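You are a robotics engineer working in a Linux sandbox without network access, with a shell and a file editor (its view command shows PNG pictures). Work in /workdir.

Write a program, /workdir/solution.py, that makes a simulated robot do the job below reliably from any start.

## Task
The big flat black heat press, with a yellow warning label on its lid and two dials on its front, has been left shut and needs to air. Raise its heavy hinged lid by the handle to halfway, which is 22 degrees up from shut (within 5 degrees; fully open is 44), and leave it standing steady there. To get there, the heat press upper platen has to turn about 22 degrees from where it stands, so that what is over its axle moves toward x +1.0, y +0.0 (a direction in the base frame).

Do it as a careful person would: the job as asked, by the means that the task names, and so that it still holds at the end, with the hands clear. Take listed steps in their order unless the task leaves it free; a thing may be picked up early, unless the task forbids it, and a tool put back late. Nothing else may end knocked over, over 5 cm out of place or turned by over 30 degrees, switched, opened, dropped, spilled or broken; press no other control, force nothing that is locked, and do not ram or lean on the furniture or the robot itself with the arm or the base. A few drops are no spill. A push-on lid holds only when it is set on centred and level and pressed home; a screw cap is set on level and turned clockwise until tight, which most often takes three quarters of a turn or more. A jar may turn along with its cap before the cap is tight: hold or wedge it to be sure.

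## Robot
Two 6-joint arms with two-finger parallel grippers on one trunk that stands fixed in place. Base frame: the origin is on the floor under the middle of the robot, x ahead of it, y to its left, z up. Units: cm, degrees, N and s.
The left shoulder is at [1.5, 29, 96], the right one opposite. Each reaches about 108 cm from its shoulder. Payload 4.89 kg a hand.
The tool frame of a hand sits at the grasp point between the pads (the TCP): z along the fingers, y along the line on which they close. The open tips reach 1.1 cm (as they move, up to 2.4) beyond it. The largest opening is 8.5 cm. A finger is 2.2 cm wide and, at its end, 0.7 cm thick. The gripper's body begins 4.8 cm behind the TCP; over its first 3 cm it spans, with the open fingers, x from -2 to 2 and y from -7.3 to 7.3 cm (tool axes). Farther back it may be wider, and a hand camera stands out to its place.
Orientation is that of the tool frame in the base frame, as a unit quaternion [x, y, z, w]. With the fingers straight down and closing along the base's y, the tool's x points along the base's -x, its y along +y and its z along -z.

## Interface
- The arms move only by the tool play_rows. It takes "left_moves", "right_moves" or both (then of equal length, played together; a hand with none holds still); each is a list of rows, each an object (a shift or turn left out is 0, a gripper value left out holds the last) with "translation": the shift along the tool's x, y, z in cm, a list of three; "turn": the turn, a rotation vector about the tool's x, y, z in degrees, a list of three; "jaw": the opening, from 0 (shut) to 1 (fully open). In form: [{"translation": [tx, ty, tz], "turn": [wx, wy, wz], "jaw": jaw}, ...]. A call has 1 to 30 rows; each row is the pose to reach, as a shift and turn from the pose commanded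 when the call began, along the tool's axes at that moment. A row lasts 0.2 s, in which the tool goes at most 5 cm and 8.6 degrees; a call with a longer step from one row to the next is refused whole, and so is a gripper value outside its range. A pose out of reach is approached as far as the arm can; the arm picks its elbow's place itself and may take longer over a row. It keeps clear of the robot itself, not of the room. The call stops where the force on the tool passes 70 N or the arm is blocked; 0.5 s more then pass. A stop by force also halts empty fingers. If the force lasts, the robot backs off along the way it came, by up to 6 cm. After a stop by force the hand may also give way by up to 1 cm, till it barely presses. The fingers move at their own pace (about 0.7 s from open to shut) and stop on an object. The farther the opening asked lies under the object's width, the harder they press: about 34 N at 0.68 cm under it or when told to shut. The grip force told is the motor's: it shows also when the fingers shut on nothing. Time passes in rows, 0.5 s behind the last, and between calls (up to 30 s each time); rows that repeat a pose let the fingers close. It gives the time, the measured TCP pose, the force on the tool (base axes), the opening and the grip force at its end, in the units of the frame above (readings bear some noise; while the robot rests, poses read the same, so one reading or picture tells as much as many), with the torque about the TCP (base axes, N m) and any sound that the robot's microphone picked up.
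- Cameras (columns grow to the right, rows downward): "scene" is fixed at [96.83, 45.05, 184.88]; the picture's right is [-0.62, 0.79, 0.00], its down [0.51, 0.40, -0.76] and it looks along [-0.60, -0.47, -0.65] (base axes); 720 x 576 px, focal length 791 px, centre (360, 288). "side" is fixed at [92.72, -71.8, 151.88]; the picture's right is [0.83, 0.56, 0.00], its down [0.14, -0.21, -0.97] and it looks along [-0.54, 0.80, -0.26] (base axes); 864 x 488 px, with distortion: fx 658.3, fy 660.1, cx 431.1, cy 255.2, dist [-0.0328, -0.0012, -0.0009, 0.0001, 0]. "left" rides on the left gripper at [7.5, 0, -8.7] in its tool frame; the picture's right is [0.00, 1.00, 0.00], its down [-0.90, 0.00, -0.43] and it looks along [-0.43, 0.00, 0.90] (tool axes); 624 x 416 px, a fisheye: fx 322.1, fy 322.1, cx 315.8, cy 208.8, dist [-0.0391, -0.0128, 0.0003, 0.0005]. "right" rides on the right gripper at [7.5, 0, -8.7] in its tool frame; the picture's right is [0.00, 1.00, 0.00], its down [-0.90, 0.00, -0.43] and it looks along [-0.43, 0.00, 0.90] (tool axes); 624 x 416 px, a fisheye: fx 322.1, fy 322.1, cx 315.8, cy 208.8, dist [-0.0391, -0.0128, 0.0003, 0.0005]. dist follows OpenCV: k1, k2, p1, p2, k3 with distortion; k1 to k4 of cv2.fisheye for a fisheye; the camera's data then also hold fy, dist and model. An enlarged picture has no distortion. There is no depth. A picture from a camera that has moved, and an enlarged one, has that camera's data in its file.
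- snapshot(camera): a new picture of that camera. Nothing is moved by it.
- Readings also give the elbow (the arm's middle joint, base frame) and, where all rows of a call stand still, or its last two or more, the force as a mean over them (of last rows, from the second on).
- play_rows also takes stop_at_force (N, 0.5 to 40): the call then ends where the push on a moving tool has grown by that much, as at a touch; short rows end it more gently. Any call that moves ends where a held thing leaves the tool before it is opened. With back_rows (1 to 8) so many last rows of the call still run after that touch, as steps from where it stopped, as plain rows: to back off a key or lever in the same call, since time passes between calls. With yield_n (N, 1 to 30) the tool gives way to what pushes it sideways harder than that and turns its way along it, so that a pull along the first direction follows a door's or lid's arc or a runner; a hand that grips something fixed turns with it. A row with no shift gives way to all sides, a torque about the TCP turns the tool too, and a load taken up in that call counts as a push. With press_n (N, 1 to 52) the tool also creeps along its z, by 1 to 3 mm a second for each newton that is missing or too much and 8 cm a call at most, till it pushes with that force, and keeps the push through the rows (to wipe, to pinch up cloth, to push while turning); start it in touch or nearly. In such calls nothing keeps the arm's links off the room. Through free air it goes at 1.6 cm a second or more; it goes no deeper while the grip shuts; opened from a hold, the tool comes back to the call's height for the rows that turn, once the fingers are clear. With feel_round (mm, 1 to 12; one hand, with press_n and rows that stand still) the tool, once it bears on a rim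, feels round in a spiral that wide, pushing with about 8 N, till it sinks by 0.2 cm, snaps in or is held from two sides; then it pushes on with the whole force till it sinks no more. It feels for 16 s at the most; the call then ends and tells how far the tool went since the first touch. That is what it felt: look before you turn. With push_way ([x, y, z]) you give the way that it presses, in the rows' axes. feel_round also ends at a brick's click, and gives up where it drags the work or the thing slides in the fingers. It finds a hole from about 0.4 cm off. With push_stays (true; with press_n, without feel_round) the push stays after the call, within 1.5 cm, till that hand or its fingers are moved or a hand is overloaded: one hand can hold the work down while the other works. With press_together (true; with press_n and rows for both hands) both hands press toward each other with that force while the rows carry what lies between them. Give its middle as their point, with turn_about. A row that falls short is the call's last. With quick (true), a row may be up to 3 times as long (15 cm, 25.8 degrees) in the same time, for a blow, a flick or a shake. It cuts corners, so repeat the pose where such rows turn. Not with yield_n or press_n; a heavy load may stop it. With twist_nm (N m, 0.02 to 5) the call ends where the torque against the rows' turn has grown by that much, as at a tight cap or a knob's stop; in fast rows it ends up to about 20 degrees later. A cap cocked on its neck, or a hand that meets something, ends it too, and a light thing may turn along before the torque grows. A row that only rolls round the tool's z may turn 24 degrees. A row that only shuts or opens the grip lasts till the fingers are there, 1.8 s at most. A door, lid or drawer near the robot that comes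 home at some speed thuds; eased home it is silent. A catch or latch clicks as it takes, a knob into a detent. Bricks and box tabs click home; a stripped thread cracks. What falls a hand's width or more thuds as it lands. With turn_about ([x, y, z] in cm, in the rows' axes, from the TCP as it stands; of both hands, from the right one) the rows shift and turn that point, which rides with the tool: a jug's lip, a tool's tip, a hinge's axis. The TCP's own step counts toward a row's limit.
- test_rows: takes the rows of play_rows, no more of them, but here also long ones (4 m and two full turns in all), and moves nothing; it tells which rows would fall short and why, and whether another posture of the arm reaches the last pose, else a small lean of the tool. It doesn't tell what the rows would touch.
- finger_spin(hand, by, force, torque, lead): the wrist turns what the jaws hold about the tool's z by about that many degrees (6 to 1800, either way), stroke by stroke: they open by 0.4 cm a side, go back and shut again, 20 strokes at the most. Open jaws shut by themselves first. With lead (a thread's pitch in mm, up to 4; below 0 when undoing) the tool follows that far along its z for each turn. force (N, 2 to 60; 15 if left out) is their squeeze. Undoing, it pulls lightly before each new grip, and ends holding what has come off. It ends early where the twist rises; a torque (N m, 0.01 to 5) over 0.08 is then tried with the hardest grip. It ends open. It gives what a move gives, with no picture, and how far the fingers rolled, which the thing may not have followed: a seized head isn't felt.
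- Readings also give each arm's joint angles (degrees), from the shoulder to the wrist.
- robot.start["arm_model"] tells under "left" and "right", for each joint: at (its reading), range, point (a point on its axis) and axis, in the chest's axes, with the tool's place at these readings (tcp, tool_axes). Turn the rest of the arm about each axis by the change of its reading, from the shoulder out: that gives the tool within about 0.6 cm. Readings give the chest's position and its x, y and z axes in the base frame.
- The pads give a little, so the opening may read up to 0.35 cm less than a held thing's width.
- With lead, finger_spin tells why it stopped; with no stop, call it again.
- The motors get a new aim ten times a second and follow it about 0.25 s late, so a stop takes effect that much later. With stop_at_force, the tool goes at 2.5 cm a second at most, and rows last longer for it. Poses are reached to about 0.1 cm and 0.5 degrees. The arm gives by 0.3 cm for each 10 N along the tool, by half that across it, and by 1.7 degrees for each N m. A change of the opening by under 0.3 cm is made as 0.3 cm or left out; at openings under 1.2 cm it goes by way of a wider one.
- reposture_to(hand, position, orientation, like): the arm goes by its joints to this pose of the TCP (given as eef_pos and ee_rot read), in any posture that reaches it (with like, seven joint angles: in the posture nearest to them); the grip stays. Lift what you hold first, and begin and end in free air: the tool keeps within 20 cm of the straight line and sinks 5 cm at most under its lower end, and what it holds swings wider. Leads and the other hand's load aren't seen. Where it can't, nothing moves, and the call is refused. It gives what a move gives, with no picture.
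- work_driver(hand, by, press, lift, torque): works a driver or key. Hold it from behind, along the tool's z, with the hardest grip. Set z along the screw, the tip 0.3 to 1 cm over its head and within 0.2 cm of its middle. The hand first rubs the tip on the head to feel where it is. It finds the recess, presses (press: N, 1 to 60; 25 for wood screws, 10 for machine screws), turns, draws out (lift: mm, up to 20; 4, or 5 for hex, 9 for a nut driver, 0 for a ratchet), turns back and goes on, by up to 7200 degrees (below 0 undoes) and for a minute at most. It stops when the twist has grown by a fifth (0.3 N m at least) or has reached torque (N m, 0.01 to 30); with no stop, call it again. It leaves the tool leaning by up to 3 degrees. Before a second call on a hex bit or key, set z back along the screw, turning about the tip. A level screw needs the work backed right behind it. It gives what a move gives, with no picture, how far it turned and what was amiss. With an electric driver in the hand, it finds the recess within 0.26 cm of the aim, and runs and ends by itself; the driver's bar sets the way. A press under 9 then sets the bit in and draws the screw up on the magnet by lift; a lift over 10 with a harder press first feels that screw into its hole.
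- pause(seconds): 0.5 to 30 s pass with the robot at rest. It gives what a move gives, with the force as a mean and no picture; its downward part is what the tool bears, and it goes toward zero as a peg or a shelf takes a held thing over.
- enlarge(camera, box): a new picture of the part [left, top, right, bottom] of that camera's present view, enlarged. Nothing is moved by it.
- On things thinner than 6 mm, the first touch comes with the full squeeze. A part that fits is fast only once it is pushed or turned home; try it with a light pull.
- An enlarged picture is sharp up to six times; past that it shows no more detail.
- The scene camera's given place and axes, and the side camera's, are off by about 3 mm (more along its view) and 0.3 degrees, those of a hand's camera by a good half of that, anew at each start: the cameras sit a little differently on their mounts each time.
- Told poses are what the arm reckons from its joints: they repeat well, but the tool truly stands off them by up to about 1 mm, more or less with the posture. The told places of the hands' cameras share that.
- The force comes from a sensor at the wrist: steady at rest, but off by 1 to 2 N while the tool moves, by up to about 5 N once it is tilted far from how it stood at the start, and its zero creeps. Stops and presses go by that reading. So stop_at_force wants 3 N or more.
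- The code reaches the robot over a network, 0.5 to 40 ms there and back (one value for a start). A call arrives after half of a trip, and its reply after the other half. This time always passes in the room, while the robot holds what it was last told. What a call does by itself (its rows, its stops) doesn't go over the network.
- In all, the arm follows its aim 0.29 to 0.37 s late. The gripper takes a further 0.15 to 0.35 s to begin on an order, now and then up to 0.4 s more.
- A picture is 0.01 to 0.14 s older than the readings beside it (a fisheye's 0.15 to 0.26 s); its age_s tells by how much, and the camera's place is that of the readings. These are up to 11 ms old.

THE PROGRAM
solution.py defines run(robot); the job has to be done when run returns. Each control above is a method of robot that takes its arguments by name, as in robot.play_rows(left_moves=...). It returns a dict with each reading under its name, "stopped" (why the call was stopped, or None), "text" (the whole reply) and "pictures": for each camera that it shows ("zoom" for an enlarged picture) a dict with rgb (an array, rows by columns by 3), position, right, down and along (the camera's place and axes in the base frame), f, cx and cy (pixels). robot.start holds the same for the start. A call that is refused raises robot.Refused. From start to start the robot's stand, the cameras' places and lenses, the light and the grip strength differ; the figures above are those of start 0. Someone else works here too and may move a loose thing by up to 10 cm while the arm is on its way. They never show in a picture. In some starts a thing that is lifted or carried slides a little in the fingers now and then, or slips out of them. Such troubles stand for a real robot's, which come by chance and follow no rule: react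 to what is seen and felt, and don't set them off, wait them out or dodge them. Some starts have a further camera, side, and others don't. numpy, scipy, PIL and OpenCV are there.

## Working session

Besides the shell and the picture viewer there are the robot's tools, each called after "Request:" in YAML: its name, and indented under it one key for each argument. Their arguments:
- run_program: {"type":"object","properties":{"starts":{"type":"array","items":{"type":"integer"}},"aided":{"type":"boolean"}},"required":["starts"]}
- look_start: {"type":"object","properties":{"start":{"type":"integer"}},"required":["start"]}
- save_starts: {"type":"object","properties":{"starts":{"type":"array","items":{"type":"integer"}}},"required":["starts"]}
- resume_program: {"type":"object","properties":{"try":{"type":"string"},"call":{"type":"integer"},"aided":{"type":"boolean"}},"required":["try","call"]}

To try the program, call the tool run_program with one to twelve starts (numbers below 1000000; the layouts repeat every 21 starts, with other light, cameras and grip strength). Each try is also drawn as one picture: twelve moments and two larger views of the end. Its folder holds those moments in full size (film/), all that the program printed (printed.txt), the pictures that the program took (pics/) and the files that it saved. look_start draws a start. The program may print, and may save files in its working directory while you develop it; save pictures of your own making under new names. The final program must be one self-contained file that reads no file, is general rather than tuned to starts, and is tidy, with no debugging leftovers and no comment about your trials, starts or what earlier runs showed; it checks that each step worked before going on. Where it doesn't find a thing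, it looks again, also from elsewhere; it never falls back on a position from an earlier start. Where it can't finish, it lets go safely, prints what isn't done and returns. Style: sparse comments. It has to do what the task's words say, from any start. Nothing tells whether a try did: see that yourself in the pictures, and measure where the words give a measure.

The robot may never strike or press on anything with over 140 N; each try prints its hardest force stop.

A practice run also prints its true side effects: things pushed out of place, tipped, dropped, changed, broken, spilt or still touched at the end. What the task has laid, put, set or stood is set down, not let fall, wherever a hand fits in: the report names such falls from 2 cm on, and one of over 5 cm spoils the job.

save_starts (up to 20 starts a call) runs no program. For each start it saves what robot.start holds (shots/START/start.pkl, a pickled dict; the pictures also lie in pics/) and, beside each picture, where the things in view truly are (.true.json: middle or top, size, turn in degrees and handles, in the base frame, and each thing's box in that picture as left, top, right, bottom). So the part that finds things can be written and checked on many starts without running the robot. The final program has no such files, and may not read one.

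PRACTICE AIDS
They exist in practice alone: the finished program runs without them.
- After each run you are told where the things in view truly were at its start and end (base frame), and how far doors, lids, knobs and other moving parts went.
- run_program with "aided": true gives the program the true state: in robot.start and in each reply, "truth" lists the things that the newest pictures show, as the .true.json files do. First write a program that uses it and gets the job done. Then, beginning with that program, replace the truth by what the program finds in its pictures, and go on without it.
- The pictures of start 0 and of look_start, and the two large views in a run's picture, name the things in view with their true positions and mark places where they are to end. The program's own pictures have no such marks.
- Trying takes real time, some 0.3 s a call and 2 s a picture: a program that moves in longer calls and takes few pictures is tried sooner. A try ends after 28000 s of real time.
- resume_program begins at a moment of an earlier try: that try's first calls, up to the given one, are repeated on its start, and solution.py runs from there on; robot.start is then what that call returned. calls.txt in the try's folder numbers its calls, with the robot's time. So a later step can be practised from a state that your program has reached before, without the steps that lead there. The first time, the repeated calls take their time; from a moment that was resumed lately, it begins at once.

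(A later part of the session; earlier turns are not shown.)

```bash
cd /workdir && cmp solution.py dev/main.py && echo same && wc -l solution.py && ls runs | tail -20 && ls runs/011_start1021 && cat solution.py
```

```text
same
358 solution.py
008_start20
009_start16
009_start7
010_start0
010_start2
010_start20
010_start3
010_start8
011_start1021
011_start10986
011_start123457
011_start2043
011_start3107
011_start4550
011_start5918
011_start6262
011_start654322
011_start7777
011_start8404
011_start9135
calls.txt
film
film.png
pics
printed.txt
solution.py
"""Raise the heat press's lid by its handle to halfway and leave it standing there."""
import itertools

import cv2
import numpy as np
from scipy.ndimage import map_coordinates
from scipy.optimize import minimize
from scipy.spatial.transform import Rotation

GOAL, TOLERANCE, NEARLY_SHUT, FULLY_OPEN = 22.0, 2.5, 3.0, 44.0
ATTEMPTS = 5

# The press's shape in cm, from the middle of its grip when shut: x toward the hinge, y along
# the grip, z up. A "press" below is that point in the base frame and a yaw: [x, y, z, degrees].
HINGE = np.array([57.0, 0.0, -1.0])
LABEL = np.array([13.0, 0.0, -4.5])
LABEL_LENGTH, LABEL_HEIGHT = 15.0, 2.2
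GRIP_LENGTH, GRIP_RADIUS = 13.0, 1.5

LABEL_SEEN, GRIP_SEEN = 0.3, 0.45
GRASP_TILT, GRASP_DEPTH, STAND_OFF = 20.0, 0.3, 10.0

# Left-hand places (mirrored for the right) and pitches, far enough out to keep the elbows forward.
LOOKOUTS = [((50, 24, 136), 20), ((55, 15, 142), 25), ((54, 36, 138), 20)]
# Camera places over the grip, in pairs.
OVERHEADS = [((2.5, 4, 24), (-2.5, -4, 24)), ((2, -3, 21), (-1, 6, 28))]


def unit(v):
    return v / np.linalg.norm(v, axis=-1, keepdims=True)


def turn(axis, degrees):
    return Rotation.from_euler(axis, degrees, degrees=True)


def on_lid(press, points, angle=0.0):
    points = HINGE + turn("y", angle).apply(np.asarray(points, float) - HINGE)
    return press[:3] + turn("z", press[3]).apply(points)


def pointing_down(pitch, yaw=0.0):
    return turn("z", yaw) * turn("y", 180 - pitch)


class View:
    def __init__(self, picture):
        self.position = np.array(picture["position"], float)
        self.axes = np.array([picture["right"], picture["down"], picture["along"]], float)
        self.focal = np.array([picture["f"], picture.get("fy", picture["f"])], float)
        self.centre = np.array([picture["cx"], picture["cy"]], float)
        self.fisheye = picture.get("model") == "fisheye"
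        dist = np.array(picture.get("dist", np.zeros(5)), float)
        self.radial = dist[:4] if self.fisheye else dist[[0, 1, 4]]
        rgb = cv2.GaussianBlur(np.asarray(picture["rgb"], np.float32), (0, 0), 0.7)
        red, green, blue = np.moveaxis(rgb, -1, 0)
        tint = (np.minimum(red, green) - blue) / (rgb.max(axis=-1) + 25)
        self.yellow = np.clip((tint - 0.12) / 0.25, 0, 1)
        self.bright = np.log(rgb.max(axis=-1) + 10)

    def radius(self, off_axis):
        r = off_axis if self.fisheye else np.tan(np.minimum(off_axis, 1.1))
        return r * (1 + sum(k * r ** (2 * i + 2) for i, k in enumerate(self.radial)))

    def sample(self, image, points):
        local = (points - self.position) @ self.axes.T
        across = np.linalg.norm(local[..., :2], axis=-1, keepdims=True) + 1e-9
        radius = self.radius(np.minimum(np.arctan2(across, local[..., 2:]), 1.5))
        pixel = self.centre + self.focal * local[..., :2] * radius / across
        return map_coordinates(image, [pixel[..., 1], pixel[..., 0]], order=1)

    def ray(self, pixel):
        flat = (pixel - self.centre) / self.focal
        angles = np.linspace(0, 1.5 if self.fisheye else 1.1, 300)
        off_axis = np.interp(np.linalg.norm(flat), self.radius(angles), angles)
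        return np.append(unit(flat + 1e-9) * np.sin(off_axis), np.cos(off_axis)) @ self.axes

    def yellow_rays(self):
        rays = []
        for level in (0.5, 0.95):
            mask = cv2.dilate((self.yellow > level).astype(np.uint8), np.ones((3, 3), np.uint8))
            _, _, stats, centres = cv2.connectedComponentsWithStats(mask)
            rays += [self.ray(c) for c, area in zip(centres[1:], stats[1:, 4]) if 40 < area < 4000]
        return rays


def patch(along, up):
    return LABEL + np.array([(0, y, z) for y in along for z in up])


def label_patches():
    half, high = LABEL_LENGTH / 2, LABEL_HEIGHT / 2
    along, up = np.linspace(0.3 - half, half - 0.3, 25), np.linspace(0.3 - high, high - 0.3, 4)
    beyond = np.array([0.5, 1.0, 1.5])
    return [patch(along, up), patch(along, high + beyond), patch(along, -high - beyond),
            patch(half + 0.4 + beyond, up), patch(-half - 0.4 - beyond, up)]


PATCHES = label_patches()


def label_score(view, press, angle=0.0):
    """How much yellower the label's place is than any of its four borders."""
    inside, *borders = (view.sample(view.yellow, on_lid(press, p, angle)).mean() for p in PATCHES)
    return inside - max(borders)


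def grip_score(view, presses):
    """How sharply the outline of a dark grip shows, for each of several poses."""
    centre, yaw = presses[:, None, :3], np.radians(presses[:, 3:])
    axis = np.stack([-np.sin(yaw), np.cos(yaw), 0 * yaw], axis=-1)
    sight = centre - view.position
    side = np.cross(axis, sight)
    distance = np.linalg.norm(side, axis=-1)
    side = unit(side)

    def shade(along, across):
        return view.sample(view.bright, centre + along[..., None] * axis + across[..., None] * side)

    half, step = GRIP_LENGTH / 2, 0.2
    along, sign = np.tile(np.linspace(0.5 - half, half - 0.5, 10), 2), np.repeat([1, -1], 10)
    flanks = shade(along, sign * (GRIP_RADIUS + step)) - shade(along, sign * (GRIP_RADIUS - step))

    # At a slant the round end faces lengthen the outline.
    end, across = np.array([1, 1, -1, -1]), np.array([1, -1, 1, -1]) * (GRIP_RADIUS - 0.25)
    slant = np.abs((sight * axis).sum(axis=-1) + end * half) / distance
    reach = half + np.sqrt(GRIP_RADIUS ** 2 - across ** 2) * slant
    ends = shade(end * (reach + step), across) - shade(end * (reach - step), across)
    return 0.7 * np.tanh(2 * flanks).mean(axis=1) + 0.3 * np.tanh(2 * ends).mean(axis=1)


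def climb(score, start, steps):
    simplex = np.vstack([start, start + np.diag(steps)])
    result = minimize(lambda p: -score(p), start, method="Nelder-Mead",
                      options={"initial_simplex": simplex, "xatol": 0.03, "fatol": 1e-3, "maxfev": 250})
    return result.x


def press_from_label(one, other):
    # A fifth parameter lets the two cameras disagree a little about the label's height.
    def scores(fit):
        return label_score(one, fit[:4], fit[4]), label_score(other, fit[:4], -fit[4])

    def total(fit):
        return sum(scores(fit)) - 0.1 * fit[4] ** 2

    guesses = []
    for a, b in itertools.product(one.yellow_rays(), other.yellow_rays()):
        (s, t), *_ = np.linalg.lstsq(np.c_[a, -b], other.position - one.position, rcond=None)
        p, q = one.position + s * a, other.position + t * b
        label = (p + q) / 2
        if np.linalg.norm(p - q) < 3 and 50 < label[0] < 100 and 75 < label[2] < 120:
            poses = [np.r_[label - turn("z", yaw).apply(LABEL), yaw, split]
                     for yaw in range(-30, 31, 10) for split in (-1, 0, 1)]
            guesses.append(max(poses, key=total))
    fits = [climb(total, guess, [1, 2, 1, 5, 0.5]) for guess in sorted(guesses, key=total)[-4:]]
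    fits = [fit for fit in fits if min(scores(fit)) > LABEL_SEEN]
    return max(fits, key=total)[:4] if fits else None


def press_from_grip(views, guess):
    def score(presses):
        return np.mean([grip_score(v, np.atleast_2d(presses)) for v in views], axis=0)

    shifts = itertools.product(np.arange(-3, 3.1, 0.2), np.arange(-2, 2.1, 0.5),
                               np.arange(-3, 3.1, 0.75), (-3, 0, 3))
    grid = guess + np.array(list(shifts))
    fits = [climb(lambda p: score(p)[0], g, [0.1, 0.3, 0.4, 1]) for g in grid[np.argsort(score(grid))[-8:]]]
    press = max(fits, key=lambda p: score(p)[0])
    angle = angle_from_label(views, press)
    labelled = angle is not None and angle < NEARLY_SHUT
    return press if labelled and score(press)[0] > GRIP_SEEN else None


def angle_from_label(views, press):
    angles = np.arange(-3, FULLY_OPEN + 3, 0.2)
    scores = np.array([[label_score(v, press, a) for a in angles] for v in views]).clip(0)
    best = scores.sum(axis=0).argmax()
    return angles[best] if scores[:, best].max() > LABEL_SEEN else None


class Job:
    def __init__(self, robot):
        self.robot, self.state = robot, robot.start
        self.hand, self.idle = "left", "right"

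    def pose(self, hand):
        return np.array(self.state[hand + "_eef_pos"]), Rotation.from_quat(self.state[hand + "_ee_rot"])

    def look(self, hand):
        return View(self.robot.snapshot(camera=hand)["pictures"][hand])

    def follow(self, hand, poses, **options):
        for first in range(0, len(poses), 30):
            here, facing = self.pose(hand)
            rows = [{"translation": facing.inv().apply(p - here).tolist(),
                     "turn": (facing.inv() * r).as_rotvec(degrees=True).tolist()}
                    for p, r in poses[first:first + 30]]
            self.state = self.robot.play_rows(**{hand + "_moves": rows}, **options)
            if self.state["stopped"]:
                return False
        return np.linalg.norm(self.pose(hand)[0] - poses[-1][0]) < 1.0

    def move(self, hand, position, rotation, step=2.5, **options):
        here, facing = self.pose(hand)
        shift, swing = np.asarray(position, float) - here, (facing.inv() * rotation).as_rotvec()
        count = int(max(np.linalg.norm(shift) / step, np.degrees(np.linalg.norm(swing)) / 6)) + 1
        parts = np.arange(1, count + 1) / count
        poses = [(here + s * shift, facing * Rotation.from_rotvec(s * swing)) for s in parts]
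        return self.follow(hand, poses, **options)

    def set_jaw(self, opening, **options):
        self.state = self.robot.play_rows(**{self.hand + "_moves": [{"jaw": opening}] * 3}, **options)

    def width(self):
        return self.state[self.hand + "_gripper_width"]

    def holding(self):
        return abs(self.width() - 2 * GRIP_RADIUS) < 0.6

    def close_on_grip(self):
        self.set_jaw(0, yield_n=8)
        return self.holding()

    def side(self, hand):
        return np.array([1, 1 if hand == "left" else -1, 1])

    def go_to_lookout(self, hand, lookout):
        place, pitch = lookout
        return self.move(hand, place * self.side(hand), pointing_down(pitch))

    def look_down_from(self, press, place):
        start = self.robot.start
        mount = Rotation.from_quat(start[self.hand + "_ee_rot"]).inv().apply(
            np.subtract(start["pictures"][self.hand]["position"], start[self.hand + "_eef_pos"]))
        rotation = pointing_down(-6, press[3])
        position = on_lid(press, place * self.side(self.hand)) - rotation.apply(mount)
        return self.look(self.hand) if self.move(self.hand, position, rotation) else None

    def find_press(self):
        for lookout in LOOKOUTS:
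            if not (self.go_to_lookout(self.hand, lookout) and self.go_to_lookout(self.idle, lookout)):
                continue
            guess = press_from_label(self.look("left"), self.look("right"))
            if guess is None:
                continue
            self.hand, self.idle = ("left", "right") if guess[1] > -4 else ("right", "left")
            if lookout != LOOKOUTS[0] and not self.go_to_lookout(self.idle, LOOKOUTS[0]):
                continue
            for places in OVERHEADS:
                views = [self.look_down_from(guess, place) for place in places]
                press = press_from_grip(views, guess) if all(views) else None
                if press is not None:
                    return press
        return None

    def grasp_rotation(self, press, angle):
        """Fingers toward the hinge, one over the grip and one under it, the camera outward."""
        roll = 90 * self.side(self.hand)[1]
        return turn("z", press[3]) * turn("y", 90 + GRASP_TILT + angle) * turn("z", roll)

    def take_handle(self, press, angle):
        grip, rotation = on_lid(press, [0, 0, 0], angle), self.grasp_rotation(press, angle)
        ahead = rotation.apply([0, 0, 1])
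        ready = grip - STAND_OFF * ahead
        above = np.append(ready[:2], max(ready[2], self.pose(self.hand)[0][2]))
        if self.width() < 8:
            self.set_jaw(1)
        return (self.move(self.hand, above, rotation) and self.move(self.hand, ready, rotation)
                and self.move(self.hand, grip + GRASP_DEPTH * ahead, rotation, step=0.5, stop_at_force=8)
                and self.close_on_grip())

    def swing_lid(self, press, angle):
        hinge, axis = on_lid(press, HINGE), turn("z", press[3]).apply([0, 1, 0])
        here, facing = self.pose(self.hand)
        steps = np.linspace(0, GOAL - angle, int(abs(GOAL - angle) / 0.5) + 2)
        turns = [Rotation.from_rotvec(axis * step, degrees=True) for step in steps]
        arc = [(hinge + t.apply(here - hinge), t * facing) for t in turns]

        def reached():
            return np.argmin([np.linalg.norm(p - self.pose(self.hand)[0]) for p, _ in arc])

        for _ in range(8):
            if reached() >= len(arc) - 2:
                return True
            self.follow(self.hand, arc[reached() + 1:][:16], stop_at_force=40)
            if not self.holding():
                if not self.close_on_grip():
                    return False
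            elif self.state["stopped"]:
                break
        # Just above shut the lid would drop, so it goes back to where it stood by itself.
        self.follow(self.hand, arc[reached()::-1])
        return False

    def let_go(self, press):
        self.set_jaw(1)
        if self.width() < 2 * GRIP_RADIUS + 2:
            return False
        here, facing = self.pose(self.hand)
        from_hinge = turn("z", press[3]).inv().apply(here - press[:3]) - HINGE
        clearance = np.hypot(from_hinge[0], from_hinge[2]) - np.linalg.norm(HINGE)
        clear = here - facing.apply([0, 0, np.clip(STAND_OFF - clearance, 0, STAND_OFF)])
        return any(self.move(self.hand, clear, facing, step=0.5, stop_at_force=15) for _ in range(3))

    def measure_lid(self, press):
        for height in (22, 32):
            if self.move(self.hand, on_lid(press, [-8, 0, height]), self.grasp_rotation(press, 5)):
                angle = angle_from_label([self.look(self.hand), self.look(self.idle)], press)
                if angle is not None:
                    return angle
        return None

    def settled_angle(self, press):
        angle = self.measure_lid(press)
        for _ in range(4):
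            self.state = self.robot.pause(seconds=3)
            before, angle = angle, self.measure_lid(press)
            if None not in (before, angle) and abs(angle - before) < 0.7:
                return angle
        return None

    def do(self):
        """Return what is left undone, or None."""
        shut = True
        for _ in range(ATTEMPTS):
            if shut:
                press, angle = self.find_press(), 0.0
                if press is None:
                    return "the press and its handle were not found; the lid is not raised"
            caught = self.take_handle(press, angle)
            if not caught:
                print("The handle was not caught.")
            elif not self.swing_lid(press, angle):
                print("The lid did not follow all the way.")
            if not self.let_go(press):
                return "the hand could not draw clear of the handle; the lid's angle is unchecked"
            if shut and not caught:
                continue
            angle = self.settled_angle(press)
            if angle is None:
                return "the lid could not be seen standing steady"
            if abs(angle - GOAL) <= TOLERANCE:
                print(f"The lid stands steady at {angle:.1f} degrees.")
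                return None
            shut = angle < NEARLY_SHUT / 2
        return "the lid is still shut" if shut else f"the lid stands at {angle:.1f} degrees, not {GOAL:.0f}"


def run(robot):
    job = Job(robot)
    try:
        undone = job.do()
    except robot.Refused as refusal:
        job.set_jaw(1)
        undone = f"a move was refused ({refusal})"
    if undone:
        print(f"Not done: {undone}.")
```

View /workdir/runs/011_start1021/film.png

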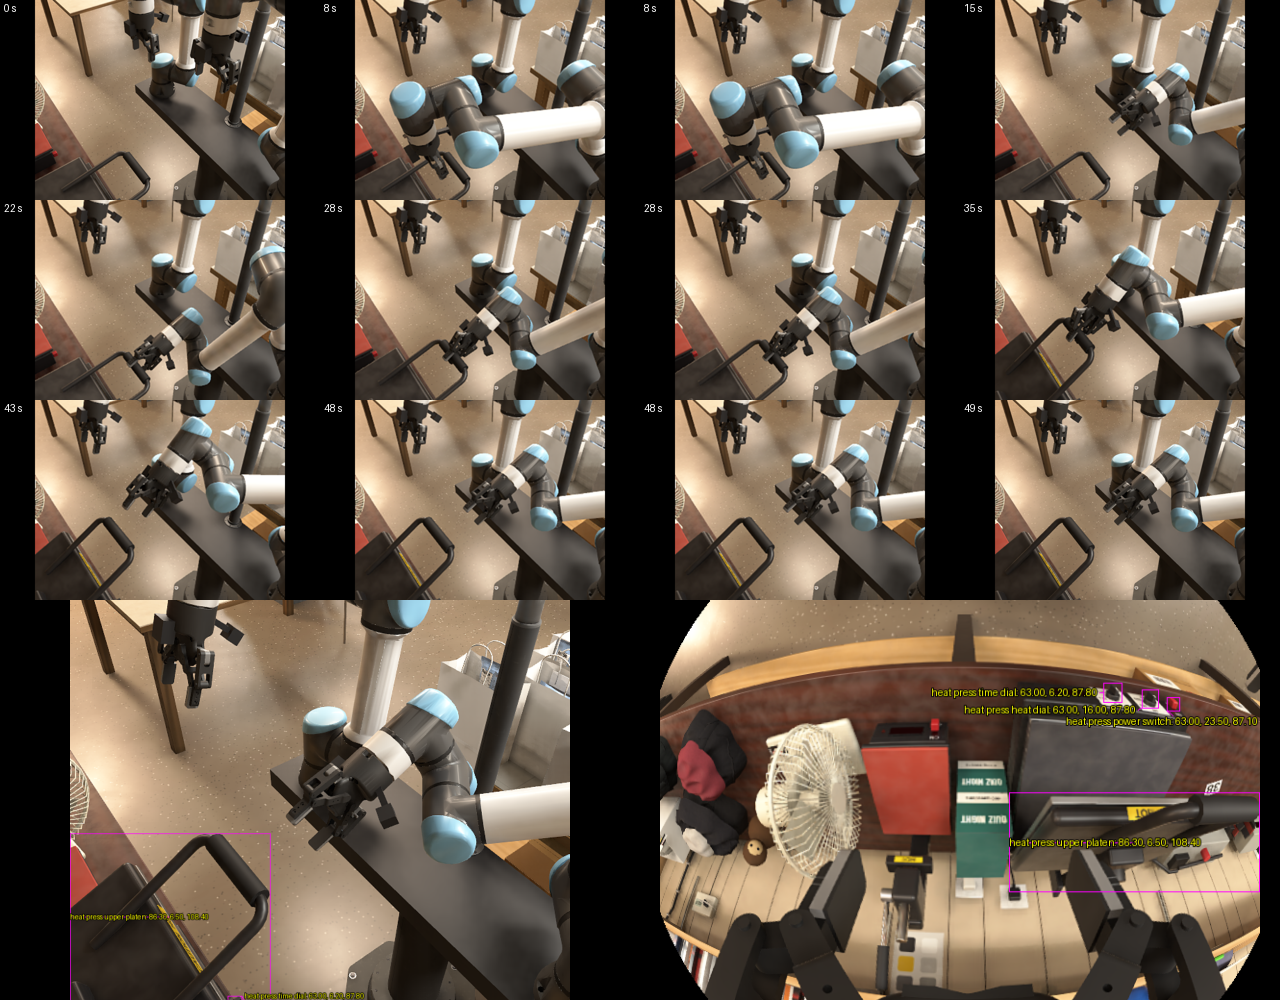

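```bash
cd /workdir && for d in runs/011_*; do cmp -s $d/solution.py solution.py && s=same || s=DIFF; echo "$d $s: $(cat $d/printed.txt | tr '\n' '|' | cut -c1-300)"; done
```

```text
runs/011_start1021 same: The lid stands steady at 22.8 degrees.|
runs/011_start10986 same: The lid stands steady at 22.2 degrees.|
runs/011_start123457 same: The lid stands steady at 22.4 degrees.|
runs/011_start2043 same: The lid stands steady at 21.8 degrees.|
runs/011_start3107 same: The lid stands steady at 22.4 degrees.|
runs/011_start4550 same: The lid stands steady at 22.2 degrees.|
runs/011_start5918 same: The lid stands steady at 22.2 degrees.|
runs/011_start6262 same: The lid stands steady at 22.4 degrees.|
runs/011_start654322 same: The lid stands steady at 22.0 degrees.|
runs/011_start7777 same: The lid stands steady at 22.6 degrees.|
runs/011_start8404 same: The lid stands steady at 22.2 degrees.|
runs/011_start9135 same: The lid stands steady at 22.6 degrees.|
```

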